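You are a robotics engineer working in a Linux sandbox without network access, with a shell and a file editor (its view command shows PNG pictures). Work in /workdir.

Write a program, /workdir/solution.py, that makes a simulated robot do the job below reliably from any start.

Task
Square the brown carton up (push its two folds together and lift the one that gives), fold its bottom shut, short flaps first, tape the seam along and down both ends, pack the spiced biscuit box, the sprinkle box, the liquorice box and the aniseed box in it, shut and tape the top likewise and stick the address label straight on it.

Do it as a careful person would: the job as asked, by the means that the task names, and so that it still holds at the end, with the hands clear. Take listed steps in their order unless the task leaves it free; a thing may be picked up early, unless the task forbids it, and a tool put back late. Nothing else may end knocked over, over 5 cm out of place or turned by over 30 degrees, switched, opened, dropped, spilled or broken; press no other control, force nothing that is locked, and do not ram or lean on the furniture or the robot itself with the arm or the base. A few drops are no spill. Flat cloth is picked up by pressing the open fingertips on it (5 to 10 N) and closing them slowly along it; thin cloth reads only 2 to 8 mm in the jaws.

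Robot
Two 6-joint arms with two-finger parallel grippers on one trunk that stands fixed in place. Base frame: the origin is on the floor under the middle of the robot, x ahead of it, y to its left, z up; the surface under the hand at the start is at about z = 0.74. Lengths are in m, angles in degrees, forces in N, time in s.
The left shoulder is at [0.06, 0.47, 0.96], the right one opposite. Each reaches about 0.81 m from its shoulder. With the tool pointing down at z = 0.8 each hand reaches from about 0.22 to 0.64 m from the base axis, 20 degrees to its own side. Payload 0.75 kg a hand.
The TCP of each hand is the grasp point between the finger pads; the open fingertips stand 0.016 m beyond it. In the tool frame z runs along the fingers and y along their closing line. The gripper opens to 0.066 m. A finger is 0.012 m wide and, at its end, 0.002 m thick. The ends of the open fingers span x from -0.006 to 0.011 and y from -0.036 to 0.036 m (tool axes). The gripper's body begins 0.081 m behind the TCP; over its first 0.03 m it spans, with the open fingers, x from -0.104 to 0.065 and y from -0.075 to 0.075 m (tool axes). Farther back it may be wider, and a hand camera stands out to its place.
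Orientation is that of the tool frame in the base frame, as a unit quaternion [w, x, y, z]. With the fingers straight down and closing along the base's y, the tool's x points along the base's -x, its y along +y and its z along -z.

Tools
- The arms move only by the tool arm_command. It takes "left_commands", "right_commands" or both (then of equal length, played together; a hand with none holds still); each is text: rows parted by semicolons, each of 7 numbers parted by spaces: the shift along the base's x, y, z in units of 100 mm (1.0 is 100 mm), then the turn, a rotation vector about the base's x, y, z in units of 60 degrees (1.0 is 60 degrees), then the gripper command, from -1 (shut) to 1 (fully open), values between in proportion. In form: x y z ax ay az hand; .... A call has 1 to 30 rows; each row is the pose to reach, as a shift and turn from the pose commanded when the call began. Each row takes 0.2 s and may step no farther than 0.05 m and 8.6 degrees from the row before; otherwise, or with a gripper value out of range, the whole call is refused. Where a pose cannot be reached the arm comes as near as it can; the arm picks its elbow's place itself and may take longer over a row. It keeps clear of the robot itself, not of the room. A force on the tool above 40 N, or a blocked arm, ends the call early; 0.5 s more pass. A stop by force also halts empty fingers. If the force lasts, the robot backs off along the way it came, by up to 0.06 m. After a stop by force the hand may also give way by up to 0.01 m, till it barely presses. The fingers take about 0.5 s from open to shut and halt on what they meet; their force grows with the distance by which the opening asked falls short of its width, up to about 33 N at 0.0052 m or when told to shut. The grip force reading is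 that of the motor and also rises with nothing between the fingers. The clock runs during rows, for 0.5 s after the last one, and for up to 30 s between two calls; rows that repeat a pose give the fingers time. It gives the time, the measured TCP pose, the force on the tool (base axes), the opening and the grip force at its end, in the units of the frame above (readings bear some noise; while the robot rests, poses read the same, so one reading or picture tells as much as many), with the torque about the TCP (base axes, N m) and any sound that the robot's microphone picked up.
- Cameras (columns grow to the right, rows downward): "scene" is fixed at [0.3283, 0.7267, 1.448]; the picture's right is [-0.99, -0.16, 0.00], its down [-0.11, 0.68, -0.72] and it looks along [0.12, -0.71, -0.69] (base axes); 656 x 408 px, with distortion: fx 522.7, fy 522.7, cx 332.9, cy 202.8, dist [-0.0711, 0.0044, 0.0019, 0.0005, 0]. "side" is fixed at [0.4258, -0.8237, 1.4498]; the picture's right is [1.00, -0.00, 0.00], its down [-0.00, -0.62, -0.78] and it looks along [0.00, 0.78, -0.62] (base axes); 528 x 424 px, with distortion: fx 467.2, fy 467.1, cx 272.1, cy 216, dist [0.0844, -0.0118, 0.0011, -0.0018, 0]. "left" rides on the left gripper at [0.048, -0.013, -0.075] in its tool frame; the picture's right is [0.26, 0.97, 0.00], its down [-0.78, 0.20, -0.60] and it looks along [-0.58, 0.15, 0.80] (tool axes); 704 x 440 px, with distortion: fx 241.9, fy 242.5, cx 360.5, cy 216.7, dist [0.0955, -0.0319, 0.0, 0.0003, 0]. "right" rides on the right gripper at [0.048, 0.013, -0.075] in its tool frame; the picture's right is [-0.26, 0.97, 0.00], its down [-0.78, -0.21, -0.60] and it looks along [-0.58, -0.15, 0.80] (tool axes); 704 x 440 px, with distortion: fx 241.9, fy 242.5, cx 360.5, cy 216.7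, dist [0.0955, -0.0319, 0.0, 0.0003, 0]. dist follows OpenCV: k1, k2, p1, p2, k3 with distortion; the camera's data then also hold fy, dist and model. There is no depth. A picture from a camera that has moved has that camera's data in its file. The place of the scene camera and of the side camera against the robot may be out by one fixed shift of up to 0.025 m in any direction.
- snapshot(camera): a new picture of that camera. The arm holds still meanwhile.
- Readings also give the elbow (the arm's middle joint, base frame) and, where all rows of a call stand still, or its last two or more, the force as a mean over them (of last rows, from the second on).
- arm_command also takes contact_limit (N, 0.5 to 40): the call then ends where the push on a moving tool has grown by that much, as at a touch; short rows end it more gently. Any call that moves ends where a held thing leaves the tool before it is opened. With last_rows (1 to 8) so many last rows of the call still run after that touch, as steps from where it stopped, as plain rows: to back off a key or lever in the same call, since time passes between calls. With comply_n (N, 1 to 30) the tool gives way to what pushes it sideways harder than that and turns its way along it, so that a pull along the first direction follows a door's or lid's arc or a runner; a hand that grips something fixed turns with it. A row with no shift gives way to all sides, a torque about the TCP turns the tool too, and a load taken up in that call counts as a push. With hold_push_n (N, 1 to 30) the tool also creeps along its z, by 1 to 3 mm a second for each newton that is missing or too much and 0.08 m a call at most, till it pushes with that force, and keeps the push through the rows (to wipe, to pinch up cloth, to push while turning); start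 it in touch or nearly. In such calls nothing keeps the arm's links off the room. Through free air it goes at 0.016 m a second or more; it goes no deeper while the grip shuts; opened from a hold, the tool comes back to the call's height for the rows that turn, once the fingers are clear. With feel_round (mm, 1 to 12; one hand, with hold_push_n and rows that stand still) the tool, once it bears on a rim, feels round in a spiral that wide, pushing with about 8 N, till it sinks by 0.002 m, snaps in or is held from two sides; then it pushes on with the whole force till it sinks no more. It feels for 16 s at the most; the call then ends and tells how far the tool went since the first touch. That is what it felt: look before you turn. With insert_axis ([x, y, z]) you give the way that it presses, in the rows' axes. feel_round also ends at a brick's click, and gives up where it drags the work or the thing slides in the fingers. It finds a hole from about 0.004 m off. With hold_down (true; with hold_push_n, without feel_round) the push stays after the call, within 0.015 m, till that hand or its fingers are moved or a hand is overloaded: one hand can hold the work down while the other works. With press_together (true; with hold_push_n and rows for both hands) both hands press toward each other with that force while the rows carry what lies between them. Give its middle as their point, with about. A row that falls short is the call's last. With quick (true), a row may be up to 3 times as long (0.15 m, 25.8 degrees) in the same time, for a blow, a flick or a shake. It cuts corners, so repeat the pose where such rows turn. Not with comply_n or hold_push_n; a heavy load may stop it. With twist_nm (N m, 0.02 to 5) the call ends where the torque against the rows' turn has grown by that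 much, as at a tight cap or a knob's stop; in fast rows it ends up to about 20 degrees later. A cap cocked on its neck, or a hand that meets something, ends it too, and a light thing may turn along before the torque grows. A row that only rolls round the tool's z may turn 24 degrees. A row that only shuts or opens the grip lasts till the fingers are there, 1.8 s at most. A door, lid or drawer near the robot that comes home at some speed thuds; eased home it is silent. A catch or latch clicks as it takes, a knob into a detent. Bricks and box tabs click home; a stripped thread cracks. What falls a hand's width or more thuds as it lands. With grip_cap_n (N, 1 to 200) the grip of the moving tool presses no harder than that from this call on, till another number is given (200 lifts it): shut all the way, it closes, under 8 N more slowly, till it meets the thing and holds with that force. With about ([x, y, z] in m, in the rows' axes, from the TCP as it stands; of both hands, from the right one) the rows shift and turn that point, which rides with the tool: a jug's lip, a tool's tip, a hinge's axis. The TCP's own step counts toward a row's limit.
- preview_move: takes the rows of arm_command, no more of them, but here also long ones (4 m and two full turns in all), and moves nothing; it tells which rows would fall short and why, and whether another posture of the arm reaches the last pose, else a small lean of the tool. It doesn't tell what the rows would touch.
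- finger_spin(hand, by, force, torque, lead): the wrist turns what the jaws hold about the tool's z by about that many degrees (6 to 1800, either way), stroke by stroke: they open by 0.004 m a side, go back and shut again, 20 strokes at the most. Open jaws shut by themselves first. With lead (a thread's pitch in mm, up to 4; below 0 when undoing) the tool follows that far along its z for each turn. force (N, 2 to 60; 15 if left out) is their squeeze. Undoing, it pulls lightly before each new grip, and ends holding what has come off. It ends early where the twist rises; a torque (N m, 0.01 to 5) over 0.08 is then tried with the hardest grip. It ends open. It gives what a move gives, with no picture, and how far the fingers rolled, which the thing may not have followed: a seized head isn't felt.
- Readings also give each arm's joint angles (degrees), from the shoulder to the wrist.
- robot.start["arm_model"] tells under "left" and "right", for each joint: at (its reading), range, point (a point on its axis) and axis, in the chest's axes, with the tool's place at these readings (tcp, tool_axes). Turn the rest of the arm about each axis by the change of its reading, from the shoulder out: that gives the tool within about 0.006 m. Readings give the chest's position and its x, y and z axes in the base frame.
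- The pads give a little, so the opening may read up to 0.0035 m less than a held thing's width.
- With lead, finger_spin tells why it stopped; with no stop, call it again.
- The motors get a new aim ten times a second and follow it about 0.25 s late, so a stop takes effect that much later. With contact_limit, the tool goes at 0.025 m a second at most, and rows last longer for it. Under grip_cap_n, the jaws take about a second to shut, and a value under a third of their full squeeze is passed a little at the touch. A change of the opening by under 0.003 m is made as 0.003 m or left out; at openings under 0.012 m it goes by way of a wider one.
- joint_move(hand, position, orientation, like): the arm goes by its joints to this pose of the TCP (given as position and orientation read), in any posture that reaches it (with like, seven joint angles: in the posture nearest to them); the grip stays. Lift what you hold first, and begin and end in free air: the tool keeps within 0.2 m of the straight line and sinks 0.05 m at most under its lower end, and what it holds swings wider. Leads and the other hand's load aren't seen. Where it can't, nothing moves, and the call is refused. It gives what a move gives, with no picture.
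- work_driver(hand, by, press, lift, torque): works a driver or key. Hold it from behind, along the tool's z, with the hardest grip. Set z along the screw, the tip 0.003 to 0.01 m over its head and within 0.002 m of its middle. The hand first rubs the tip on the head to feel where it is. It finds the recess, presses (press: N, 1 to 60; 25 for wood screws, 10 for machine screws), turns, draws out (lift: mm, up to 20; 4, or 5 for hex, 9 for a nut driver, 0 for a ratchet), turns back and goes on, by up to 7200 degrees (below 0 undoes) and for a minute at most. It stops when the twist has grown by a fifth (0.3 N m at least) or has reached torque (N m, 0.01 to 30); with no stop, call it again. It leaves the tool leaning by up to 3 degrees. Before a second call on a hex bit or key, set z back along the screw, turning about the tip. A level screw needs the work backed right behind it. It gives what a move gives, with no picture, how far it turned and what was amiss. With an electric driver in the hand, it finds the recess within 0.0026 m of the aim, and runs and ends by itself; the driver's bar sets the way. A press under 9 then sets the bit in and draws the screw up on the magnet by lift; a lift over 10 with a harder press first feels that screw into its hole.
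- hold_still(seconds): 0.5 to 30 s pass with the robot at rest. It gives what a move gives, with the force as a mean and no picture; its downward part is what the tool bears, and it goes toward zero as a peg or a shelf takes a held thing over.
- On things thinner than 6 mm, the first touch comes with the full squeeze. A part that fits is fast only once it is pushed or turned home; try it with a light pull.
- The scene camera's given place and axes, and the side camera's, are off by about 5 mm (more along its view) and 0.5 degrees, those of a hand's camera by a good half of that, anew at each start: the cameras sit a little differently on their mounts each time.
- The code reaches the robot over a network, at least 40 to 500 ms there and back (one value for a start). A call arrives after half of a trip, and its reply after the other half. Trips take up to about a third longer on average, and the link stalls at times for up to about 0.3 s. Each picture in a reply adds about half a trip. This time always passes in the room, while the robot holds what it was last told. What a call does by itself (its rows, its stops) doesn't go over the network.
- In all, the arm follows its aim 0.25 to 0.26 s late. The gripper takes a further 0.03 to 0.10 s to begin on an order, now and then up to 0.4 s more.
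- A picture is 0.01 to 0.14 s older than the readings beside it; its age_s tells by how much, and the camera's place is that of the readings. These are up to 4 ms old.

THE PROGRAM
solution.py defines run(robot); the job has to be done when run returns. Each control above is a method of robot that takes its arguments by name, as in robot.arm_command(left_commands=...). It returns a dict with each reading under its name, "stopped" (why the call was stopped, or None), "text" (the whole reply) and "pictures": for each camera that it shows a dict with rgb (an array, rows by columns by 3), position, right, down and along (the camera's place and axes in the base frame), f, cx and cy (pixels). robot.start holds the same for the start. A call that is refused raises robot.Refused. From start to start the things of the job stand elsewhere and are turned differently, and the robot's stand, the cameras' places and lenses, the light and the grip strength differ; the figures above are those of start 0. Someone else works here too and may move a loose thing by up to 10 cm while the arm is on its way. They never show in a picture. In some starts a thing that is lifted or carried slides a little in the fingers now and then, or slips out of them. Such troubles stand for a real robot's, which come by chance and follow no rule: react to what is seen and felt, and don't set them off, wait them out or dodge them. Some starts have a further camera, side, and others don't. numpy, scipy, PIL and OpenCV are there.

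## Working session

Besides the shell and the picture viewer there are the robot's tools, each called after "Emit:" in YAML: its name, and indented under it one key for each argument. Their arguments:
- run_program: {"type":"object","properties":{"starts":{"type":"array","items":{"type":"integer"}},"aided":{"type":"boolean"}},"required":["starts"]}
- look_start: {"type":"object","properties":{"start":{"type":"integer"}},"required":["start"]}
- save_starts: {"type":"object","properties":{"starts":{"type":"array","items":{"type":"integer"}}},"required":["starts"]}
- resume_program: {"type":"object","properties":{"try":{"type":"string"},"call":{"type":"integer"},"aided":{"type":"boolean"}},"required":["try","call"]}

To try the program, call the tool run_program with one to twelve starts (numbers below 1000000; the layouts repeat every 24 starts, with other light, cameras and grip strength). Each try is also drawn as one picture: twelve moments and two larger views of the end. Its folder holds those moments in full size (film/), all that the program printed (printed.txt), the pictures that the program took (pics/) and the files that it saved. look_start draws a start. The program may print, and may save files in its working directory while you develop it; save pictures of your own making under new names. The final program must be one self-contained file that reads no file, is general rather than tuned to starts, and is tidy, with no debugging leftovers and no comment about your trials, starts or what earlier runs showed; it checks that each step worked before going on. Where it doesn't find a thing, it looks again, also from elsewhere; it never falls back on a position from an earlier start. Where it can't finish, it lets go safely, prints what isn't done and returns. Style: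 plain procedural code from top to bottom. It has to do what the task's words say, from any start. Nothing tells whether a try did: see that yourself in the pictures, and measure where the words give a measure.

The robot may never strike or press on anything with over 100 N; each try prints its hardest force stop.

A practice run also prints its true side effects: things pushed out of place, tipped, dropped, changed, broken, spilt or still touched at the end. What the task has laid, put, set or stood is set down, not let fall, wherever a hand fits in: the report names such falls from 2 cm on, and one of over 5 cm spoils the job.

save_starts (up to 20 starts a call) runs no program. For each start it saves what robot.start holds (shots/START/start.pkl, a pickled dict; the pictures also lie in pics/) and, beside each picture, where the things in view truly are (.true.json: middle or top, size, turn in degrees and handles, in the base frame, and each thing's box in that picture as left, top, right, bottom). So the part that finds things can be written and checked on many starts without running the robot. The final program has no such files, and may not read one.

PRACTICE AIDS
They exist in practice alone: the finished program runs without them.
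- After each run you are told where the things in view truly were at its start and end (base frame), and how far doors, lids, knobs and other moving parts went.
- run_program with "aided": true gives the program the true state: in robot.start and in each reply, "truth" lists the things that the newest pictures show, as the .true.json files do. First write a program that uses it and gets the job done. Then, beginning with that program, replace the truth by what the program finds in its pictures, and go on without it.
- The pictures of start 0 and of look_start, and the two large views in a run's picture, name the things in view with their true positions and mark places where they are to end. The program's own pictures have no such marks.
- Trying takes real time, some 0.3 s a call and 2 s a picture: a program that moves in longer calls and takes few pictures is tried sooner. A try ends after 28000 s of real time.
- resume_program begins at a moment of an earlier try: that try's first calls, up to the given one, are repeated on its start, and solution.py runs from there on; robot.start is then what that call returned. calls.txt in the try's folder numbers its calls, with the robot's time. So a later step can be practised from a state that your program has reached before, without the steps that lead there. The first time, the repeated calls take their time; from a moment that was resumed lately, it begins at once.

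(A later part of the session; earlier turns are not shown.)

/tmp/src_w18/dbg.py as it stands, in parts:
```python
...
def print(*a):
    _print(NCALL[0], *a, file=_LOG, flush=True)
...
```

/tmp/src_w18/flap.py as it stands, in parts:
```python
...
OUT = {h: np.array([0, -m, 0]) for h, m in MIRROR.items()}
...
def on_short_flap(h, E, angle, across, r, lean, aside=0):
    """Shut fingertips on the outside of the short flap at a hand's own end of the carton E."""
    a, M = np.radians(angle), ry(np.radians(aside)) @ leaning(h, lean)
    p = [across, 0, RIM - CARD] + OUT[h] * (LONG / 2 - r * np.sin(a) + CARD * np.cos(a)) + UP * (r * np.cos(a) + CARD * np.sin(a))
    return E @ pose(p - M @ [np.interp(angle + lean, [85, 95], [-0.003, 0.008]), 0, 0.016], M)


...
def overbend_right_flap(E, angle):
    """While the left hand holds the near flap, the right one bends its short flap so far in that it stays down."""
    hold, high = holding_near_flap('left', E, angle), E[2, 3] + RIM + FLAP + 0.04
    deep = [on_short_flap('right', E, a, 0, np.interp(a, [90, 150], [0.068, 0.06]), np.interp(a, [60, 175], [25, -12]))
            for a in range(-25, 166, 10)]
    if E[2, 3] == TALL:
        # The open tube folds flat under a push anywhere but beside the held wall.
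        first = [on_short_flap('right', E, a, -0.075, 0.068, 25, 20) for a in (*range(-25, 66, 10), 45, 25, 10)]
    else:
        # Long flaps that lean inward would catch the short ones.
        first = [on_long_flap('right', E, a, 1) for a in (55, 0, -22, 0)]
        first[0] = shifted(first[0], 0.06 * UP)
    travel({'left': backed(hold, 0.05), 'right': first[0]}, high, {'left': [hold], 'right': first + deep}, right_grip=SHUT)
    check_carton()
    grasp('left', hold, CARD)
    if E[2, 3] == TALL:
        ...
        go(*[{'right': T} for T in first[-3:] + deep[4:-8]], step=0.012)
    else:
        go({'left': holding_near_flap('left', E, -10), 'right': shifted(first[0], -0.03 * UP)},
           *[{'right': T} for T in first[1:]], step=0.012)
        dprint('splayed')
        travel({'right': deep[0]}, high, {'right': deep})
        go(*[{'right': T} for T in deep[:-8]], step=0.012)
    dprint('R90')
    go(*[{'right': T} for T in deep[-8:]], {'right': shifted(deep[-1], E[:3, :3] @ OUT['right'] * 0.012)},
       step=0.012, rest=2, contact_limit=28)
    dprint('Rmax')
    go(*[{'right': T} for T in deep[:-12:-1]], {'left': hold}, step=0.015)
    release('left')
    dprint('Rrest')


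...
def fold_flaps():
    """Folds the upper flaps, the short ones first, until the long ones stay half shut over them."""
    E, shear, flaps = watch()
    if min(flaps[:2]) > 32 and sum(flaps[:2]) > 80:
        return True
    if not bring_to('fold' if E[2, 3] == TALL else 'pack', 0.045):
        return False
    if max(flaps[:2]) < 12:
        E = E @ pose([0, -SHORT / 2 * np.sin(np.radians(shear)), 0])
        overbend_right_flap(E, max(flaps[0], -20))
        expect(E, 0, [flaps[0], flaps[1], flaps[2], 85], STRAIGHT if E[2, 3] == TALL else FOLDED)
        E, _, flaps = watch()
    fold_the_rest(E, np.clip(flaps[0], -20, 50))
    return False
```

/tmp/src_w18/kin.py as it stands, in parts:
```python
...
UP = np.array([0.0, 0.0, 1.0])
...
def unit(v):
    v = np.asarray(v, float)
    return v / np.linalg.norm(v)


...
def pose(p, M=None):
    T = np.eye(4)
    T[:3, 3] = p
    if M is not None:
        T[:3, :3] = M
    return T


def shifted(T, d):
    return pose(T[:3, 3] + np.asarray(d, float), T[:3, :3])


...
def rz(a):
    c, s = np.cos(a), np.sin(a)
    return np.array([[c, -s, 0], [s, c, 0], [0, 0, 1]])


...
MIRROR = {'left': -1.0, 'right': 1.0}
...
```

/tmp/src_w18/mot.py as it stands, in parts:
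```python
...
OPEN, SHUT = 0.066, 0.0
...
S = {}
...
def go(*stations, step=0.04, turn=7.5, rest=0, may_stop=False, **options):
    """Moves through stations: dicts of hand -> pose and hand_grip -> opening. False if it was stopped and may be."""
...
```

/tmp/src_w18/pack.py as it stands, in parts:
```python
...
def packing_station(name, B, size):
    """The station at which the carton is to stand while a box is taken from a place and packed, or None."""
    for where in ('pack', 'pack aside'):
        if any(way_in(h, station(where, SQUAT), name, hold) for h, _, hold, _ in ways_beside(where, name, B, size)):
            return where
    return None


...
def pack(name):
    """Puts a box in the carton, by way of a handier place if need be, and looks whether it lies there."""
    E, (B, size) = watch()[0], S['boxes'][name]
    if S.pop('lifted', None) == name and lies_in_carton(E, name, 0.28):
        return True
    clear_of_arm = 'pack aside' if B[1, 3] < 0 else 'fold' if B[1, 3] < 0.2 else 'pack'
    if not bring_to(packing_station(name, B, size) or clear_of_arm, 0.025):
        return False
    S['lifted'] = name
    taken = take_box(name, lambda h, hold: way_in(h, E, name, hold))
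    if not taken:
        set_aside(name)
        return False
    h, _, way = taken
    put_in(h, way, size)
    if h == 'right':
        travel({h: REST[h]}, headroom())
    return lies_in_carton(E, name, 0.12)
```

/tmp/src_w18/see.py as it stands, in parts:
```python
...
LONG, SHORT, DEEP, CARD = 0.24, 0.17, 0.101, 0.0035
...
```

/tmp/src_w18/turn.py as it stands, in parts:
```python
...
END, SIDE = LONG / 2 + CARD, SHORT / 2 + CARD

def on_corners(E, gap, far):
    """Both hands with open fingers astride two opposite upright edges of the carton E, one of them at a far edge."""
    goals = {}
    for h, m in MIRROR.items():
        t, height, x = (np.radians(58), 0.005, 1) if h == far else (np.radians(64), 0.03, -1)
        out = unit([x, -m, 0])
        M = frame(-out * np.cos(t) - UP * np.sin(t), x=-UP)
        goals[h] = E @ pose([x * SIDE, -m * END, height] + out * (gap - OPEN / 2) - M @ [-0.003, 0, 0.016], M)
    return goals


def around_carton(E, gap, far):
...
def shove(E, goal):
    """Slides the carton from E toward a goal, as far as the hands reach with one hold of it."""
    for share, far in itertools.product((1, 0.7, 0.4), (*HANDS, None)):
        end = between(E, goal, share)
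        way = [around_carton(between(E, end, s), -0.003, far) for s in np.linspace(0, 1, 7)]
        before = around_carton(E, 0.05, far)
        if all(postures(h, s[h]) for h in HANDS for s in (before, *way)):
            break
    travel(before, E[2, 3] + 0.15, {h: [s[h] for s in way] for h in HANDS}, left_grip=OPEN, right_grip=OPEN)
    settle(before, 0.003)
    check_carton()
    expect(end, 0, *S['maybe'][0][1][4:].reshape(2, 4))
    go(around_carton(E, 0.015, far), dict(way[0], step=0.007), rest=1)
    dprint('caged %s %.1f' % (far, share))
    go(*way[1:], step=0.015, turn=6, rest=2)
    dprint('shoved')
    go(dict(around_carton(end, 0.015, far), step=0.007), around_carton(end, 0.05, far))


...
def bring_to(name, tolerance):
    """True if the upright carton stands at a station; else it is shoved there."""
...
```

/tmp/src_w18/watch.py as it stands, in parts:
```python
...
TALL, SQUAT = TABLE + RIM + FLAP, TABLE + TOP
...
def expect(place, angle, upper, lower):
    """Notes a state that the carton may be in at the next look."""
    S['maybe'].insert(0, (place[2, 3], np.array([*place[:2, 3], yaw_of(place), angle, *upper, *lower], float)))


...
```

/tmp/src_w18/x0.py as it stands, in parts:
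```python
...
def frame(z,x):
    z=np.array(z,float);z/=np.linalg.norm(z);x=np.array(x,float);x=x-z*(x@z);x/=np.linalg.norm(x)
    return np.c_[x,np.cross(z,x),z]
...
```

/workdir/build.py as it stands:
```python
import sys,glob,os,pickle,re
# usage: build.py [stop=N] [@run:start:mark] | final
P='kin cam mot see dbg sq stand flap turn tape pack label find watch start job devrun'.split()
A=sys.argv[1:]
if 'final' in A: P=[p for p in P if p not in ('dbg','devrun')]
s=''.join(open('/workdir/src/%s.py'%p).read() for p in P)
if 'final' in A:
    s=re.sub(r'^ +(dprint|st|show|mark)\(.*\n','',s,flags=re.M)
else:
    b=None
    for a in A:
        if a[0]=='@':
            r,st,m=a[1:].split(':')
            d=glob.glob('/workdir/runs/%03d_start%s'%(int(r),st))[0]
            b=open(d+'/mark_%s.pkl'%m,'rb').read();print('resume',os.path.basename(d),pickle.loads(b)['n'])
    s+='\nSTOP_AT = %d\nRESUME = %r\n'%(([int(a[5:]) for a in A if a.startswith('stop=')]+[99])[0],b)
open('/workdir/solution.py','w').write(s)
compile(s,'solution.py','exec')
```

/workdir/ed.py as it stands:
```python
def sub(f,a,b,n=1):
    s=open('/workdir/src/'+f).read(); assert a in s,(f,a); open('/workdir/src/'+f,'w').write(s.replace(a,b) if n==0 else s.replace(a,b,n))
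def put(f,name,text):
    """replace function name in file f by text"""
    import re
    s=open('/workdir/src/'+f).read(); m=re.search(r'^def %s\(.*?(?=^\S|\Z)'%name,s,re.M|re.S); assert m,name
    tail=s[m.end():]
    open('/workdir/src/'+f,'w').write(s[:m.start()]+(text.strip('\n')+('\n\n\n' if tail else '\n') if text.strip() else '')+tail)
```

```bash
cd /workdir && cat src/dbg.py src/devrun.py xb.py; cat x1.py | head -40
```

```text
# ---- development only ----
import pickle, os, sys, traceback, time as _time
np.set_printoptions(precision=3, suppress=True, linewidth=200)
TR = {}
NCALL = [0]
_LOG = open('log.txt', 'w')
_print = print
def print(*a):
    _print(NCALL[0], *a, file=_LOG, flush=True)
_call = call
def call(name, **args):
    r = _call(name, **args)
    NCALL[0] += 1
    if r.get('heard') and any(k not in ('rip', 'snap') for k in str(r['heard']).replace(',', ' ').split()): print('  heard', r['heard'])
    if name in ('arm_command', 'joint_move'):
        if r['stopped']: print('  STOP', r['stopped'][:110])
        for l in r['text'].split('\n'):
            if not any(l.startswith(k) for k in ('stop', 'heard', 'time', 'left_', 'right_', 'chest', 'left joints', 'right joints')): print('  TEXT', l[:200], *[(read_joints(h).round(), S['q'][h].round()) for h in HANDS if h in l])
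    for t in r.get('truth', []) or []:
        o = TR.get(t['name'])
        if o and 'centre' in t and ('box' in t['name'] or t['name'] in ('brown carton', 'blue tape gun', 'label feeder')):
            d = np.linalg.norm(np.subtract(o['centre'], t['centre']))
            if d > 0.008 and t['name'].split()[-2] not in S.get('what', '') and not ('tape' in t['name'] and 'tape' in S.get('what', '')) and (t['name'] != 'brown carton' or 'room' in S.get('what', '') or 'find' in S.get('what', '')):
                print('  MOVED since', o['t'], t['name'][:14], o['centre'], t['centre'], o['yaw'], t['yaw'])
        TR[t['name']] = dict(t, t=NCALL[0])
    return r
def mark(name):
    pickle.dump({'S': {k: v for k, v in S.items() if k not in ('robot', 'read', 'views', 'watched', 'carried')}, 'n': NCALL[0], 'TR': TR}, open('mark_%s.pkl' % name, 'wb'))
def ang(n):
    t = TR.get('brown carton ' + n)
    return '?' if t is None else '%.0f' % t['now'] + ('' if t['t'] == NCALL[0] else '~')
def mm(v): return ' '.join('%.0f' % x for x in np.array(v) * 1000)
def fl():
    if 'brown carton' not in TR: return ''
    c = TR['brown carton']
    return 'C[%s] y%.0f t%.0f w%s ' % (mm(c['centre']), c['yaw'], c['tilt'], ang('left wall')) + ' '.join(k + ang(s + ' ' + S.get('end', 'bottom') + ' flap') for k, s in zip('LRFB', ('left', 'right', 'front', 'back')))
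def ff(): return 'F%s%s' % (force('left').round().astype(int), force('right').round().astype(int))
def dprint(n): print(' ', n, '|', fl(), ff())
def show(n, quiet=0): print('   .', n, 'w', ang('left wall'), ff())
def gauged(p): return at(S.get('gauge', np.eye(4)), p)
def st(aim):
    s = ''
    g = TR.get('blue tape gun')
    if g and g['t'] == NCALL[0]:
        c = gauged(g['centre']); T = tool('right') @ inv(ON_HANDLE)
        d = unit(c - gauged(g['handles'][0])); Z = unit(T[:3, 2] - d * (d @ T[:3, 2]))
        G = pose(c, frame(Z, x=rot(Z, -np.degrees(np.arctan2(0.0175, 0.0935))) @ d))
        s = mm(at(inv(S['E']), at(G, ROLLER)) - [0, 0, TOP])
    print('   .', mm(aim), '|', mm(roller(S['E'], tool('right'))), '|', s, '|', mm(TR['brown carton']['centre'][:2]) if TR else '', 'F%.0f' % force('right')[2], 'M%.2f' % (np.array(S['read']['right_ft_torque']) @ S['E'][:3, 0]), S['read'].get('heard') or '')
KEEP = []
_look = look
def look(c):
    v = _look(c)
    KEEP.append(dict({k: x for k, x in v.items() if k != 'rgb'}, TR=dict(TR), n=NCALL[0], tag=S.get('what'), maybe=list(S.get('maybe', [])), gauge=S.get('gauge')))
    return v
def keep(): pickle.dump(KEEP, open('views.pkl', 'wb'))
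def rot(axis, deg):
    return cv2.Rodrigues(unit(axis) * np.radians(deg))[0]


_carton_state = carton_state
def carton_state(views):
    q, state = _carton_state(views)
    s = ''
    if state:
        level, p = state
        s = '%s [%s] y%.0f a%.0f %s' % ({TABLE: 'lying', TALL: 'tall', SQUAT: 'squat'}[level], mm(p[:2]), p[2], p[3], p[4:8].round().astype(int))
        if 'brown carton' in TR:
            c = TR['brown carton']; walls = carton_shape(level)(p)[[0, 3]].mean(1)
            e = min((w - gauged(c['centre']) for w in walls), key=np.linalg.norm)
            s += ' ERR %s y%.1f' % (mm(e[:2]), (p[2] - c['yaw'] - yaw_of(S.get('gauge', np.eye(4)))) % 180 - 90)
        S['E'] = level_pose(*p[:3], level)
    dprint('watch q%.2f %s' % (q, s))
    return q, state
_calibrate = calibrate
def calibrate(views, place, *a):
    r = _calibrate(views, place, *a)
    if 'brown carton' in TR:
        c = TR['brown carton']; T = level_pose(*c['centre'][:2], c['yaw'] + 90)
        S['gauge'] = r[0] @ inv(T); print('  gauge', mm((r[0] - T)[:2, 3]), '%.1f' % yaw_of(S['gauge']))
    return r
def run(robot):
    begin(robot)
    for t in robot.start.get('truth', []) or []: TR[t['name']] = dict(t, t=0)
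    if RESUME is not None:
        old = pickle.loads(RESUME)
        S.update(old['S']); NCALL[0] = old['n']
        for k, v in old['TR'].items(): TR.setdefault(k, v)
        S.setdefault('gun home', S['tape gun'])
    try:
        for k, (what, *step) in enumerate(JOB):
            if k < S.get('step', 0): continue
            S.update(step=k, what=what, end='top' if k > 9 else 'bottom'); mark(str(k))
            if k >= STOP_AT: break
            print('== %d %s t=%.0f' % (k, what, S['read']['time']))
            if not persist(*step):
                print('NOT DONE', what); _print('NOT DONE', what)
                break
        else:
            _print('all done'); print('ALL DONE')
        persist(withdraw)
    except Exception:
        print(traceback.format_exc()); _print('crash')
    keep()
# experiment build: python3 xb.py file.py [@run:start:mark] ; file.py defines run(robot) or exp()
import sys,subprocess
subprocess.run(['python3','build.py']+sys.argv[2:])
s=open('solution.py').read()+'\n'+open(sys.argv[1]).read()+'''
def run(robot):
    begin(robot)
    for t in robot.start.get('truth', []) or []: TR[t['name']] = dict(t, t=0)
    if RESUME is not None:
        old = pickle.loads(RESUME)
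        S.update(old['S']); NCALL[0] = old['n']
        for k, v in old['TR'].items(): TR.setdefault(k, v)
    try: exp()
    except Exception: print(traceback.format_exc()); _print('crash')
    keep()
'''
open('solution.py','w').write(s);compile(s,'s','exec')
def truthE():
    c = TR['brown carton']; return level_pose(*c['centre'][:2], c['yaw'] + 90, 0)
def exp():
    S['what'] = 'tape the bottom'
    S['carried']['right'] = {'width': HANDLE, 'points': at(inv(DROOPED), gun_points()), 'put back': return_gun}
    rel = inv(truthE()) @ S['E']
    global press_down
    press_down = lambda *a: None
    for off in (5, -5, 8, -8, 11):
        E0 = truthE() @ rel
        E = E0 @ pose([off / 1000, 0, 0])
        flaps = np.array([float(ang(k + ' bottom flap').strip('~')) for k in ('front', 'back')])
        hold_flaps(E, flaps)
        print('off', off, flaps, 'slid', mm((inv(E0) @ truthE() @ rel)[:2, 3]))
        go({'left': tool('left')}, {'left': on_both_flaps(E, 0.075), 'left_grip': OPEN}, step=0.01, rest=2)
```

```bash
cd /workdir && cat > /tmp/e.py <<'E'
import sys; sys.path.insert(0,'/workdir')
from ed import *
put('turn.py','on_corners','''def on_corners(E, gap, far):
    """Both hands with open fingers astride two opposite upright edges of the carton E, one of them at a far edge."""
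    goals, end_wall = {}, rz(np.radians(S['maybe'][0][1][3]))[:, 0]
    for h, m in MIRROR.items():
        t, height, x = (np.radians(58), 0.005, 1) if h == far else (np.radians(64), 0.03, -1)
        out = unit(x * end_wall - [0, m, 0])
        edge, depth = x * SIDE * end_wall + [0, -m * END, height], OPEN / 2 * abs(out[1] / out[0])
        M = frame(-out * np.cos(t) - UP * np.sin(t), x=-UP)
        goals[h] = E @ pose(edge + out * (gap - depth) - M @ [-0.003, 0, 0.016], M)
    return goals
''')
sub('turn.py',"expect(end, 0, *S['maybe'][0][1][4:].reshape(2, 4))","expect(end, S['maybe'][0][1][3], *S['maybe'][0][1][4:].reshape(2, 4))")
sub('pack.py','''    clear_of_arm = 'pack aside' if B[1, 3] < 0 else 'fold' if B[1, 3] < 0.2 else 'pack'
    if not bring_to(packing_station(name, B, size) or clear_of_arm, 0.025):''','''    clear_of_box = 'pack aside' if B[1, 3] < 0 else 'fold'
    if not bring_to(packing_station(name, B, size) or clear_of_box, 0.025):''')
sub('flap.py','''        E = E @ pose([0, -SHORT / 2 * np.sin(np.radians(shear)), 0])
''','''        E = E @ pose(SHORT / 2 * (np.eye(3) - rz(np.radians(shear)))[:, 0])
''')
sub('flap.py','''        first = [on_short_flap('right', E, a, -0.075, 0.068, 25, 20) for a in (*range(-25, 66, 10), 45, 25, 10)]''',
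'''        first = [on_short_flap('right', E, a, np.interp(a, [5, 45], [-0.064, -0.072]), 0.068, 25, 20)
                 for a in (*range(-25, 66, 10), 45, 25, 10)]''')
sub('flap.py','''    go(*[{'right': T} for T in deep[-8:]], {'right': shifted(deep[-1], E[:3, :3] @ OUT['right'] * 0.012)},
       step=0.012, rest=2, contact_limit=28)
''','''    further = E[:3, :3] @ OUT['right'] * (0.024 if E[2, 3] == TALL else 0.012)
    go(*[{'right': T} for T in deep[-8:]], {'right': shifted(deep[-1], further)}, step=0.012, rest=8, contact_limit=28)
''')
E
python3 /tmp/e.py && python3 build.py && python3 - <<'E'
import numpy as np
a=np.radians(-26);ew=np.array([np.cos(a),np.sin(a),0])
out=ew-[0,-1,0];out/=np.linalg.norm(out);print(out,33*abs(out[1]/out[0]))
E
```

```text
[0.8480481  0.52991926 0.        ] 20.620688613007808
```

```bash
cd /workdir && python3 build.py && wc -l solution.py && python3 -c "import ast;ast.parse(open('solution.py').read());print('ok')" && diff -r /tmp/src_w18 src | head -120
```

```text
2406 solution.py
ok
diff -r /tmp/src_w18/flap.py src/flap.py
41c41,42
<         first = [on_short_flap('right', E, a, -0.075, 0.068, 25, 20) for a in (*range(-25, 66, 10), 45, 25, 10)]
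---
>         first = [on_short_flap('right', E, a, np.interp(a, [5, 45], [-0.064, -0.072]), 0.068, 25, 20)
>                  for a in (*range(-25, 66, 10), 45, 25, 10)]
60,61c61,62
<     go(*[{'right': T} for T in deep[-8:]], {'right': shifted(deep[-1], E[:3, :3] @ OUT['right'] * 0.012)},
<        step=0.012, rest=2, contact_limit=28)
---
>     further = E[:3, :3] @ OUT['right'] * (0.024 if E[2, 3] == TALL else 0.012)
>     go(*[{'right': T} for T in deep[-8:]], {'right': shifted(deep[-1], further)}, step=0.012, rest=8, contact_limit=28)
130c131
<         E = E @ pose([0, -SHORT / 2 * np.sin(np.radians(shear)), 0])
---
>         E = E @ pose(SHORT / 2 * (np.eye(3) - rz(np.radians(shear)))[:, 0])
diff -r /tmp/src_w18/pack.py src/pack.py
303,304c303,304
<     clear_of_arm = 'pack aside' if B[1, 3] < 0 else 'fold' if B[1, 3] < 0.2 else 'pack'
<     if not bring_to(packing_station(name, B, size) or clear_of_arm, 0.025):
---
>     clear_of_box = 'pack aside' if B[1, 3] < 0 else 'fold'
>     if not bring_to(packing_station(name, B, size) or clear_of_box, 0.025):
diff -r /tmp/src_w18/turn.py src/turn.py
10c10
<     goals = {}
---
>     goals, end_wall = {}, rz(np.radians(S['maybe'][0][1][3]))[:, 0]
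13c13,14
<         out = unit([x, -m, 0])
---
>         out = unit(x * end_wall - [0, m, 0])
>         edge, depth = x * SIDE * end_wall + [0, -m * END, height], OPEN / 2 * abs(out[1] / out[0])
15c16
<         goals[h] = E @ pose([x * SIDE, -m * END, height] + out * (gap - OPEN / 2) - M @ [-0.003, 0, 0.016], M)
---
>         goals[h] = E @ pose(edge + out * (gap - depth) - M @ [-0.003, 0, 0.016], M)
37c38
<     expect(end, 0, *S['maybe'][0][1][4:].reshape(2, 4))
---
>     expect(end, S['maybe'][0][1][3], *S['maybe'][0][1][4:].reshape(2, 4))
```

Emit:
run_program:
  starts: [1008,1016,1013,1010,1014,1018,73,75,85,89,95,1020]
  aided: true

```text
start 1008: the program ran to its end; ended at 1395 s after 823 calls; force stops 0; side effects: none; picture: runs/143_start1008/film.png
truly, at the start (base frame, m): brown carton middle [0.339, -0.108, 0.742], turned -88.0 degrees; spiced biscuit box middle [0.395, 0.128, 0.76], turned 179.0 degrees; brown carton inside top [0.294, -0.109, 0.828], turned -88.0 degrees; sprinkle box middle [0.26, 0.277, 0.76], turned -170.0 degrees; liquorice box middle [0.46, 0.296, 0.755], turned -80.0 degrees; aniseed box middle [0.536, 0.037, 0.756], turned 128.0 degrees; address label middle [0.635, -0.374, 0.815], turned -123.0 degrees; brown carton back wall middle [0.343, -0.278, 0.752], turned to 178.0 degrees (shut 90.0, open 0.0); brown carton back top flap middle [0.437, -0.276, 0.752], turned to 0.0 degrees (shut 90.0, open 0.0); brown carton front top flap middle [0.432, -0.106, 0.742], turned to 0.0 degrees (shut 90.0, open 0.0); brown carton left wall middle [0.338, -0.073, 0.749], turned to 2.0 degrees (shut 90.0, open 0.0); brown carton left top flap middle [0.428, -0.071, 0.749], turned to 0.0 degrees (shut 90.0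, open 0.0); brown carton back bottom flap middle [0.249, -0.28, 0.752], turned to 0.0 degrees (shut 90.0, open 0.0); brown carton front bottom flap middle [0.245, -0.111, 0.742], turned to 0.0 degrees (shut 90.0, open 0.0); brown carton left bottom flap middle [0.248, -0.075, 0.749], turned to 0.0 degrees (shut 90.0, open 0.0); label feeder middle [0.657, -0.388, 0.777], turned -123.0 degrees
truly, at the end (base frame, m): brown carton middle [0.461, -0.022, 0.792], turned -64.0 degrees; address label middle [0.345, -0.079, 0.845], turned 26.0 degrees; brown carton right top flap middle [0.417, -0.132, 0.834], turned to 97.4 degrees (shut 90.0, open 0.0); brown carton back top flap middle [0.344, -0.08, 0.843], turned to 90.2 degrees (shut 90.0, open 0.0); brown carton right wall middle [0.436, -0.17, 0.792], turned to 89.6 degrees (shut 90.0, open 0.0); brown carton back wall middle [0.305, -0.099, 0.792], turned to 90.4 degrees (shut 90.0, open 0.0); brown carton front top flap middle [0.422, -0.041, 0.843], turned to 90.2 degrees (shut 90.0, open 0.0); brown carton left wall middle [0.329, 0.049, 0.792], turned to 89.6 degrees (shut 90.0, open 0.0); brown carton left top flap middle [0.348, 0.011, 0.839], turned to 89.9 degrees (shut 90.0, open 0.0); blue tape gun middle [0.358, -0.538, 0.769], turned -20.0 degrees; label feeder middle [0.657, -0.388, 0.777], turned -123.0 degrees
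truly, parts that move: brown carton back wall turns from 90 (shut) to 0 (open) degrees: 178 at the start, 45 to 178 on the way, 90.4 at the end; brown carton back top flap turns from 90 (shut) to 0 (open) degrees: 0 at the start, -9.3 to 90.3 on the way, 90.2 at the end; brown carton front top flap turns from 90 (shut) to 0 (open) degrees: 0 at the start, -5 to 90.3 on the way, 90.2 at the end; brown carton left wall turns from 90 (shut) to 0 (open) degrees: 2 at the start, 2 to 135 on the way, 89.6 at the end; brown carton left top flap turns from 90 (shut) to 0 (open) degrees: 0 at the start, 0 to 102.3 on the way, 89.9 at the end; brown carton back bottom flap turns from 90 (shut) to 0 (open) degrees: 0 at the start, -15.1 to 90.3 on the way, 90 at the end; brown carton front bottom flap turns from 90 (shut) to 0 (open) degrees: 0 at the start, -2.9 to 90.3 on the way, 90 at the end; brown carton left bottom flap turns from 90 (shut) to 0 (open) degrees: 0 at the start, 0 to 96.9 on the way, 89.7 at the end
all done

start 1016: the program ran to its end; ended at 1437 s after 841 calls; force stops 0; side effects: none; picture: runs/143_start1016/film.png
truly, at the start (base frame, m): brown carton middle [0.391, -0.021, 0.742], turned -101.0 degrees; spiced biscuit box middle [0.254, 0.337, 0.76], turned 173.0 degrees; brown carton inside top [0.348, -0.013, 0.828], turned -101.0 degrees; sprinkle box middle [0.4, 0.193, 0.76], turned 94.0 degrees; liquorice box middle [0.532, 0.165, 0.755], turned 99.0 degrees; aniseed box middle [0.564, 0.299, 0.756], turned 118.0 degrees; address label middle [0.581, -0.33, 0.815], turned -74.0 degrees; blue tape gun middle [0.358, -0.486, 0.769], turned -3.0 degrees; label feeder middle [0.606, -0.323, 0.777], turned -74.0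 degrees; brown carton left bottom flap middle [0.31, 0.031, 0.749], turned to 0.0 degrees (shut 90.0, open 0.0); brown carton left wall middle [0.398, 0.013, 0.749], turned to 2.0 degrees (shut 90.0, open 0.0); brown carton right top flap middle [0.44, -0.24, 0.745], turned to -0.0 degrees (shut 90.0, open 0.0); brown carton back top flap middle [0.451, -0.206, 0.752], turned to 0.0 degrees (shut 90.0, open 0.0); brown carton front bottom flap middle [0.299, -0.003, 0.742], turned to 0.0 degrees (shut 90.0, open 0.0); brown carton left top flap middle [0.486, -0.004, 0.749], turned to 0.0 degrees (shut 90.0, open 0.0); brown carton back wall middle [0.359, -0.188, 0.752], turned to 178.0 degrees (shut 90.0, open 0.0)
truly, at the end (base frame, m): brown carton middle [0.46, -0.025, 0.792], turned -66.0 degrees; address label middle [0.34, -0.074, 0.845], turned 24.0 degrees; brown carton right top flap middle [0.412, -0.133, 0.834], turned to 96.2 degrees (shut 90.0, open 0.0); brown carton right wall middle [0.429, -0.173, 0.792], turned to 89.1 degrees (shut 90.0, open 0.0); brown carton back top flap middle [0.341, -0.079, 0.843], turned to 90.2 degrees (shut 90.0, open 0.0); brown carton back wall middle [0.301, -0.097, 0.792], turned to 90.9 degrees (shut 90.0, open 0.0); blue tape gun middle [0.35, -0.483, 0.769], turned -3.0 degrees; brown carton front top flap middle [0.42, -0.042, 0.843], turned to 90.2 degrees (shut 90.0, open 0.0); brown carton left wall middle [0.332, 0.051, 0.792], turned to 89.1 degrees (shut 90.0, open 0.0); brown carton left top flap middle [0.35, 0.012, 0.839], turned to 90.0 degrees (shut 90.0, open 0.0); label feeder middle [0.606, -0.323, 0.777], turned -74.0 degrees
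truly, parts that move: brown carton left bottom flap turns from 90 (shut) to 0 (open) degrees: 0 at the start, -0.7 to 103.3 on the way, 89.7 at the end; brown carton left wall turns from 90 (shut) to 0 (open) degrees: 2 at the start, 2 to 135 on the way, 89.1 at the end; brown carton right top flap turns from 90 (shut) to 0 (open) degrees: -0 at the start, -1.1 to 172 on the way, 96.2 at the end; brown carton back top flap turns from 90 (shut) to 0 (open) degrees: 0 at the start, -9.1 to 90.3 on the way, 90.2 at the end; brown carton front bottom flap turns from 90 (shut) to 0 (open) degrees: 0 at the start, -10.4 to 90.3 on the way, 90 at the end; brown carton left top flap turns from 90 (shut) to 0 (open) degrees: 0 at the start, 0 to 102.5 on the way, 90 at the end; brown carton back wall turns from 90 (shut) to 0 (open) degrees: 178 at the start, 45 to 178 on the way, 90.9 at the end; brown carton back bottom flap turns from 90 (shut) to 0 (open) degrees: 0 at the start, -14.9 to 90.3 on the way, 90 at the end
all done

start 1013: the program ran to its end; ended at 1401 s after 839 calls; force stops 0; side effects: none; picture: runs/143_start1013/film.png
truly, at the start (base frame, m): brown carton middle [0.377, -0.022, 0.742], turned -82.0 degrees; spiced biscuit box middle [0.276, 0.294, 0.76], turned -112.0 degrees; brown carton inside top [0.332, -0.028, 0.828], turned -82.0 degrees; sprinkle box middle [0.422, 0.207, 0.76], turned 96.0 degrees; liquorice box middle [0.418, 0.416, 0.755], turned 61.0 degrees; aniseed box middle [0.536, 0.168, 0.756], turned 174.0 degrees; address label middle [0.596, -0.334, 0.815], turned -103.0 degrees; brown carton front bottom flap middle [0.284, -0.035, 0.742], turned to 0.0 degrees (shut 90.0, open 0.0); brown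 carton back bottom flap middle [0.308, -0.203, 0.752], turned to 0.0 degrees (shut 90.0, open 0.0); brown carton left bottom flap middle [0.283, 0.0, 0.749], turned to 0.0 degrees (shut 90.0, open 0.0); brown carton back wall middle [0.401, -0.19, 0.752], turned to 178.0 degrees (shut 90.0, open 0.0); brown carton left wall middle [0.372, 0.013, 0.749], turned to 2.0 degrees (shut 90.0, open 0.0); brown carton right bottom flap middle [0.317, -0.237, 0.745], turned to -0.0 degrees (shut 90.0, open 0.0); brown carton left top flap middle [0.461, 0.026, 0.749], turned to 0.0 degrees (shut 90.0, open 0.0); brown carton right wall middle [0.406, -0.225, 0.745], turned to 2.0 degrees (shut 90.0, open 0.0); brown carton front top flap middle [0.469, -0.008, 0.742], turned to 0.0 degrees (shut 90.0, open 0.0)
truly, at the end (base frame, m): brown carton middle [0.463, -0.026, 0.792], turned -68.0 degrees; address label middle [0.337, -0.07, 0.845], turned 22.0 degrees; brown carton right top flap middle [0.411, -0.133, 0.836], turned to 94.1 degrees (shut 90.0, open 0.0); brown carton right wall middle [0.427, -0.173, 0.792], turned to 88.8 degrees (shut 90.0, open 0.0); brown carton back top flap middle [0.343, -0.077, 0.843], turned to 90.2 degrees (shut 90.0, open 0.0); blue tape gun middle [0.371, -0.406, 0.769], turned -3.0 degrees; brown carton back wall middle [0.303, -0.093, 0.792], turned to 91.2 degrees (shut 90.0, open 0.0); brown carton front top flap middle [0.423, -0.042, 0.843], turned to 90.2 degrees (shut 90.0, open 0.0); brown carton left wall middle [0.338, 0.054, 0.792], turned to 88.8 degrees (shut 90.0, open 0.0); brown carton left top flap middle [0.355, 0.014, 0.839], turned to 89.9 degrees (shut 90.0, open 0.0); label feeder middle [0.621, -0.34, 0.777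], turned -103.0 degrees
truly, parts that move: brown carton front bottom flap turns from 90 (shut) to 0 (open) degrees: 0 at the start, -2.8 to 90.3 on the way, 90 at the end; brown carton back bottom flap turns from 90 (shut) to 0 (open) degrees: 0 at the start, -15.2 to 90.3 on the way, 90 at the end; brown carton left bottom flap turns from 90 (shut) to 0 (open) degrees: 0 at the start, 0 to 98.5 on the way, 89.7 at the end; brown carton back wall turns from 90 (shut) to 0 (open) degrees: 178 at the start, 45 to 178 on the way, 91.2 at the end; brown carton left wall turns from 90 (shut) to 0 (open) degrees: 2 at the start, 2 to 135 on the way, 88.8 at the end; brown carton right bottom flap turns from 90 (shut) to 0 (open) degrees: -0 at the start, -0.1 to 144 on the way, 89.7 at the end; brown carton left top flap turns from 90 (shut) to 0 (open) degrees: 0 at the start, 0 to 98.7 on the way, 89.9 at the end; brown carton right wall turns from 90 (shut) to 0 (open) degrees: 2 at the start, 2 to 90.8 on the way, 88.8 at the end
all done

start 1010: the program ran to its end; ended at 1509 s after 739 calls; force stops 0; side effects: none; picture: runs/143_start1010/film.png
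truly, at the start (base frame, m): brown carton middle [0.4, -0.065, 0.742], turned -90.0 degrees; spiced biscuit box middle [0.401, 0.118, 0.76], turned 16.0 degrees; brown carton inside top [0.355, -0.065, 0.828], turned -90.0 degrees; sprinkle box middle [0.431, 0.268, 0.76], turned 179.0 degrees; liquorice box middle [0.598, -0.08, 0.755], turned -176.0 degrees; aniseed box middle [0.613, 0.228, 0.756], turned -121.0 degrees; address label middle [0.615, -0.42, 0.815], turned -90.0 degrees; brown carton back bottom flap middle [0.306, -0.235, 0.752], turned to 0.0 degrees (shut 90.0, open 0.0); brown carton front bottom flap middle [0.306, -0.065, 0.742], turned to 0.0 degrees (shut 90.0, open 0.0); brown carton back wall middle [0.4, -0.235, 0.752], turned to 178.0 degrees (shut 90.0, open 0.0); brown carton left bottom flap middle [0.31, -0.03, 0.749], turned to 0.0 degrees (shut 90.0, open 0.0); brown carton left wall middle [0.4, -0.03, 0.749], turned to 2.0 degrees (shut 90.0, open 0.0); brown carton back top flap middle [0.494, -0.235, 0.752], turned to 0.0 degrees (shut 90.0, open 0.0); brown carton left top flap middle [0.49, -0.03, 0.749], turned to 0.0 degrees (shut 90.0, open 0.0); brown carton front top flap middle [0.494, -0.065, 0.742], turned to 0.0 degrees (shut 90.0, open 0.0); blue tape gun middle [0.409, -0.493, 0.769], turned -10.0 degrees
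truly, at the end (base frame, m): brown carton middle [0.455, -0.025, 0.792], turned -67.0 degrees; address label middle [0.337, -0.074, 0.845], turned 24.0 degrees; brown carton right top flap middle [0.406, -0.133, 0.835], turned to 96.0 degrees (shut 90.0, open 0.0); brown carton right wall middle [0.423, -0.172, 0.792], turned to 88.9 degrees (shut 90.0, open 0.0); brown carton back top flap middle [0.336, -0.078, 0.843], turned to 90.2 degrees (shut 90.0, open 0.0); brown carton back wall middle [0.296, -0.095, 0.792], turned to 91.1 degrees (shut 90.0, open 0.0); brown carton front top flap middle [0.415, -0.041, 0.843], turned to 90.2 degrees (shut 90.0, open 0.0); brown carton left wall middle [0.328, 0.052, 0.792], turned to 88.9 degrees (shut 90.0, open 0.0); blue tape gun middle [0.411, -0.491, 0.769], turned -11.0 degrees; brown carton left top flap middle [0.346, 0.013, 0.839], turned to 89.9 degrees (shut 90.0, open 0.0); label feeder middle [0.641, -0.42, 0.777], turned -90.0 degrees
truly, parts that move: brown carton back bottom flap turns from 90 (shut) to 0 (open) degrees: 0 at the start, -15 to 90.3 on the way, 90 at the end; brown carton front bottom flap turns from 90 (shut) to 0 (open) degrees: 0 at the start, -3.1 to 90.3 on the way, 90 at the end; brown carton back wall turns from 90 (shut) to 0 (open) degrees: 178 at the start, 45 to 178 on the way, 91.1 at the end; brown carton left bottom flap turns from 90 (shut) to 0 (open) degrees: 0 at the start, 0 to 97.9 on the way, 89.7 at the end; brown carton left wall turns from 90 (shut) to 0 (open) degrees: 2 at the start, 2 to 135 on the way, 88.9 at the end; brown carton back top flap turns from 90 (shut) to 0 (open) degrees: 0 at the start, -9.1 to 90.3 on the way, 90.2 at the end; brown carton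 left top flap turns from 90 (shut) to 0 (open) degrees: 0 at the start, 0 to 98 on the way, 89.9 at the end; brown carton front top flap turns from 90 (shut) to 0 (open) degrees: 0 at the start, -4.5 to 90.3 on the way, 90.2 at the end
all done

start 1014: the program ran to its end; ended at 1298 s after 750 calls; force stops 0; side effects: none; picture: runs/143_start1014/film.png
truly, at the start (base frame, m): brown carton middle [0.322, 0.048, 0.742], turned -98.0 degrees; spiced biscuit box middle [0.506, 0.245, 0.76], turned -179.0 degrees; brown carton inside top [0.278, 0.055, 0.828], turned -98.0 degrees; sprinkle box middle [0.309, 0.271, 0.76], turned 72.0 degrees; liquorice box middle [0.542, 0.146, 0.755], turned 156.0 degrees; aniseed box middle [0.576, 0.389, 0.756], turned -8.0 degrees; address label middle [0.606, -0.348, 0.815], turned -110.0 degrees; brown carton back wall middle [0.297, -0.12, 0.752], turned to 178.0 degrees (shut 90.0, open 0.0); brown carton back bottom flap middle [0.204, -0.106, 0.752], turned to 0.0 degrees (shut 90.0, open 0.0); brown carton left wall middle [0.327, 0.083, 0.749], turned to 2.0 degrees (shut 90.0, open 0.0); brown carton right wall middle [0.292, -0.155, 0.745], turned to 2.0 degrees (shut 90.0, open 0.0); brown carton left top flap middle [0.416, 0.07, 0.749], turned to 0.0 degrees (shut 90.0, open 0.0); brown carton back top flap middle [0.39, -0.134, 0.752], turned to 0.0 degrees (shut 90.0, open 0.0); brown carton right top flap middle [0.381, -0.168, 0.745], turned to -0.0 degrees (shut 90.0, open 0.0); brown carton left bottom flap middle [0.238, 0.096, 0.749], turned to 0.0 degrees (shut 90.0, open 0.0); brown carton front bottom flap middle [0.229, 0.062, 0.742], turned to 0.0 degrees (shut 90.0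, open 0.0)
truly, at the end (base frame, m): brown carton middle [0.461, -0.021, 0.792], turned -67.0 degrees; address label middle [0.339, -0.075, 0.845], turned 24.0 degrees; brown carton right top flap middle [0.412, -0.129, 0.834], turned to 96.6 degrees (shut 90.0, open 0.0); brown carton right wall middle [0.43, -0.168, 0.792], turned to 89.2 degrees (shut 90.0, open 0.0); brown carton back top flap middle [0.342, -0.075, 0.843], turned to 90.2 degrees (shut 90.0, open 0.0); blue tape gun middle [0.375, -0.417, 0.769], turned -1.0 degrees; brown carton back wall middle [0.302, -0.092, 0.792], turned to 90.8 degrees (shut 90.0, open 0.0); brown carton front top flap middle [0.421, -0.038, 0.843], turned to 90.2 degrees (shut 90.0, open 0.0); brown carton left wall middle [0.333, 0.056, 0.792], turned to 89.2 degrees (shut 90.0, open 0.0); brown carton left top flap middle [0.351, 0.016, 0.839], turned to 89.9 degrees (shut 90.0, open 0.0); label feeder middle [0.631, -0.357, 0.777], turned -110.0 degrees
truly, parts that move: brown carton back wall turns from 90 (shut) to 0 (open) degrees: 178 at the start, 45 to 178 on the way, 90.8 at the end; brown carton back bottom flap turns from 90 (shut) to 0 (open) degrees: 0 at the start, -13.4 to 90.3 on the way, 90 at the end; brown carton left wall turns from 90 (shut) to 0 (open) degrees: 2 at the start, 2 to 135 on the way, 89.2 at the end; brown carton right wall turns from 90 (shut) to 0 (open) degrees: 2 at the start, 2 to 135 on the way, 89.2 at the end; brown carton left top flap turns from 90 (shut) to 0 (open) degrees: 0 at the start, 0 to 102.4 on the way, 89.9 at the end; brown carton back top flap turns from 90 (shut) to 0 (open) degrees: 0 at the start, -9 to 90.3 on the way, 90.2 at the end; brown carton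 right top flap turns from 90 (shut) to 0 (open) degrees: -0 at the start, -0 to 172 on the way, 96.6 at the end; brown carton left bottom flap turns from 90 (shut) to 0 (open) degrees: 0 at the start, 0 to 108 on the way, 89.7 at the end
all done

start 1018: the program ran to its end; ended at 1152 s after 682 calls; force stops 0; side effects: none; picture: runs/143_start1018/film.png
truly, at the start (base frame, m): brown carton middle [0.4, 0.085, 0.742], turned -90.0 degrees; spiced biscuit box middle [0.282, 0.305, 0.76], turned -71.0 degrees; brown carton inside top [0.355, 0.085, 0.828], turned -90.0 degrees; sprinkle box middle [0.386, 0.375, 0.76], turned -77.0 degrees; liquorice box middle [0.621, 0.199, 0.755], turned -86.0 degrees; aniseed box middle [0.569, 0.295, 0.756], turned 80.0 degrees; address label middle [0.615, -0.27, 0.815], turned -90.0 degrees; brown carton back bottom flap middle [0.306, -0.085, 0.752], turned to 0.0 degrees (shut 90.0, open 0.0); brown carton front bottom flap middle [0.306, 0.085, 0.742], turned to 0.0 degrees (shut 90.0, open 0.0); brown carton left bottom flap middle [0.31, 0.12, 0.749], turned to 0.0 degrees (shut 90.0, open 0.0); brown carton right bottom flap middle [0.31, -0.12, 0.745], turned to -0.0 degrees (shut 90.0, open 0.0); brown carton back wall middle [0.4, -0.085, 0.752], turned to 178.0 degrees (shut 90.0, open 0.0); brown carton left wall middle [0.4, 0.12, 0.749], turned to 2.0 degrees (shut 90.0, open 0.0); brown carton right wall middle [0.4, -0.12, 0.745], turned to 2.0 degrees (shut 90.0, open 0.0); brown carton left top flap middle [0.49, 0.12, 0.749], turned to 0.0 degrees (shut 90.0, open 0.0); brown carton back top flap middle [0.494, -0.085, 0.752], turned to 0.0 degrees (shut 90.0, open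 0.0)
truly, at the end (base frame, m): brown carton middle [0.462, -0.024, 0.792], turned -67.0 degrees; address label middle [0.341, -0.074, 0.845], turned 23.0 degrees; brown carton right top flap middle [0.412, -0.131, 0.835], turned to 95.3 degrees (shut 90.0, open 0.0); brown carton right wall middle [0.429, -0.171, 0.792], turned to 89.6 degrees (shut 90.0, open 0.0); blue tape gun middle [0.413, -0.367, 0.769], turned -12.0 degrees; brown carton back top flap middle [0.342, -0.076, 0.843], turned to 90.2 degrees (shut 90.0, open 0.0); brown carton back wall middle [0.302, -0.092, 0.792], turned to 90.4 degrees (shut 90.0, open 0.0); brown carton front top flap middle [0.422, -0.041, 0.843], turned to 90.2 degrees (shut 90.0, open 0.0); brown carton left wall middle [0.335, 0.054, 0.792], turned to 89.6 degrees (shut 90.0, open 0.0); brown carton left top flap middle [0.352, 0.014, 0.839], turned to 89.9 degrees (shut 90.0, open 0.0); label feeder middle [0.641, -0.27, 0.777], turned -90.0 degrees
truly, parts that move: brown carton back bottom flap turns from 90 (shut) to 0 (open) degrees: 0 at the start, -17.3 to 90.3 on the way, 90 at the end; brown carton front bottom flap turns from 90 (shut) to 0 (open) degrees: 0 at the start, -3.1 to 90.3 on the way, 90.1 at the end; brown carton left bottom flap turns from 90 (shut) to 0 (open) degrees: 0 at the start, 0 to 98.3 on the way, 89.7 at the end; brown carton right bottom flap turns from 90 (shut) to 0 (open) degrees: -0 at the start, -0 to 145.2 on the way, 89.7 at the end; brown carton back wall turns from 90 (shut) to 0 (open) degrees: 178 at the start, 45 to 178 on the way, 90.4 at the end; brown carton left wall turns from 90 (shut) to 0 (open) degrees: 2 at the start, 2 to 135 on the way, 89.6 at the end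; brown carton right wall turns from 90 (shut) to 0 (open) degrees: 2 at the start, 2 to 135 on the way, 89.6 at the end; brown carton left top flap turns from 90 (shut) to 0 (open) degrees: 0 at the start, 0 to 100.7 on the way, 89.9 at the end
all done

start 73: the program ran to its end; ended at 1270 s after 716 calls; force stops 0; side effects: none; picture: runs/143_start73/film.png
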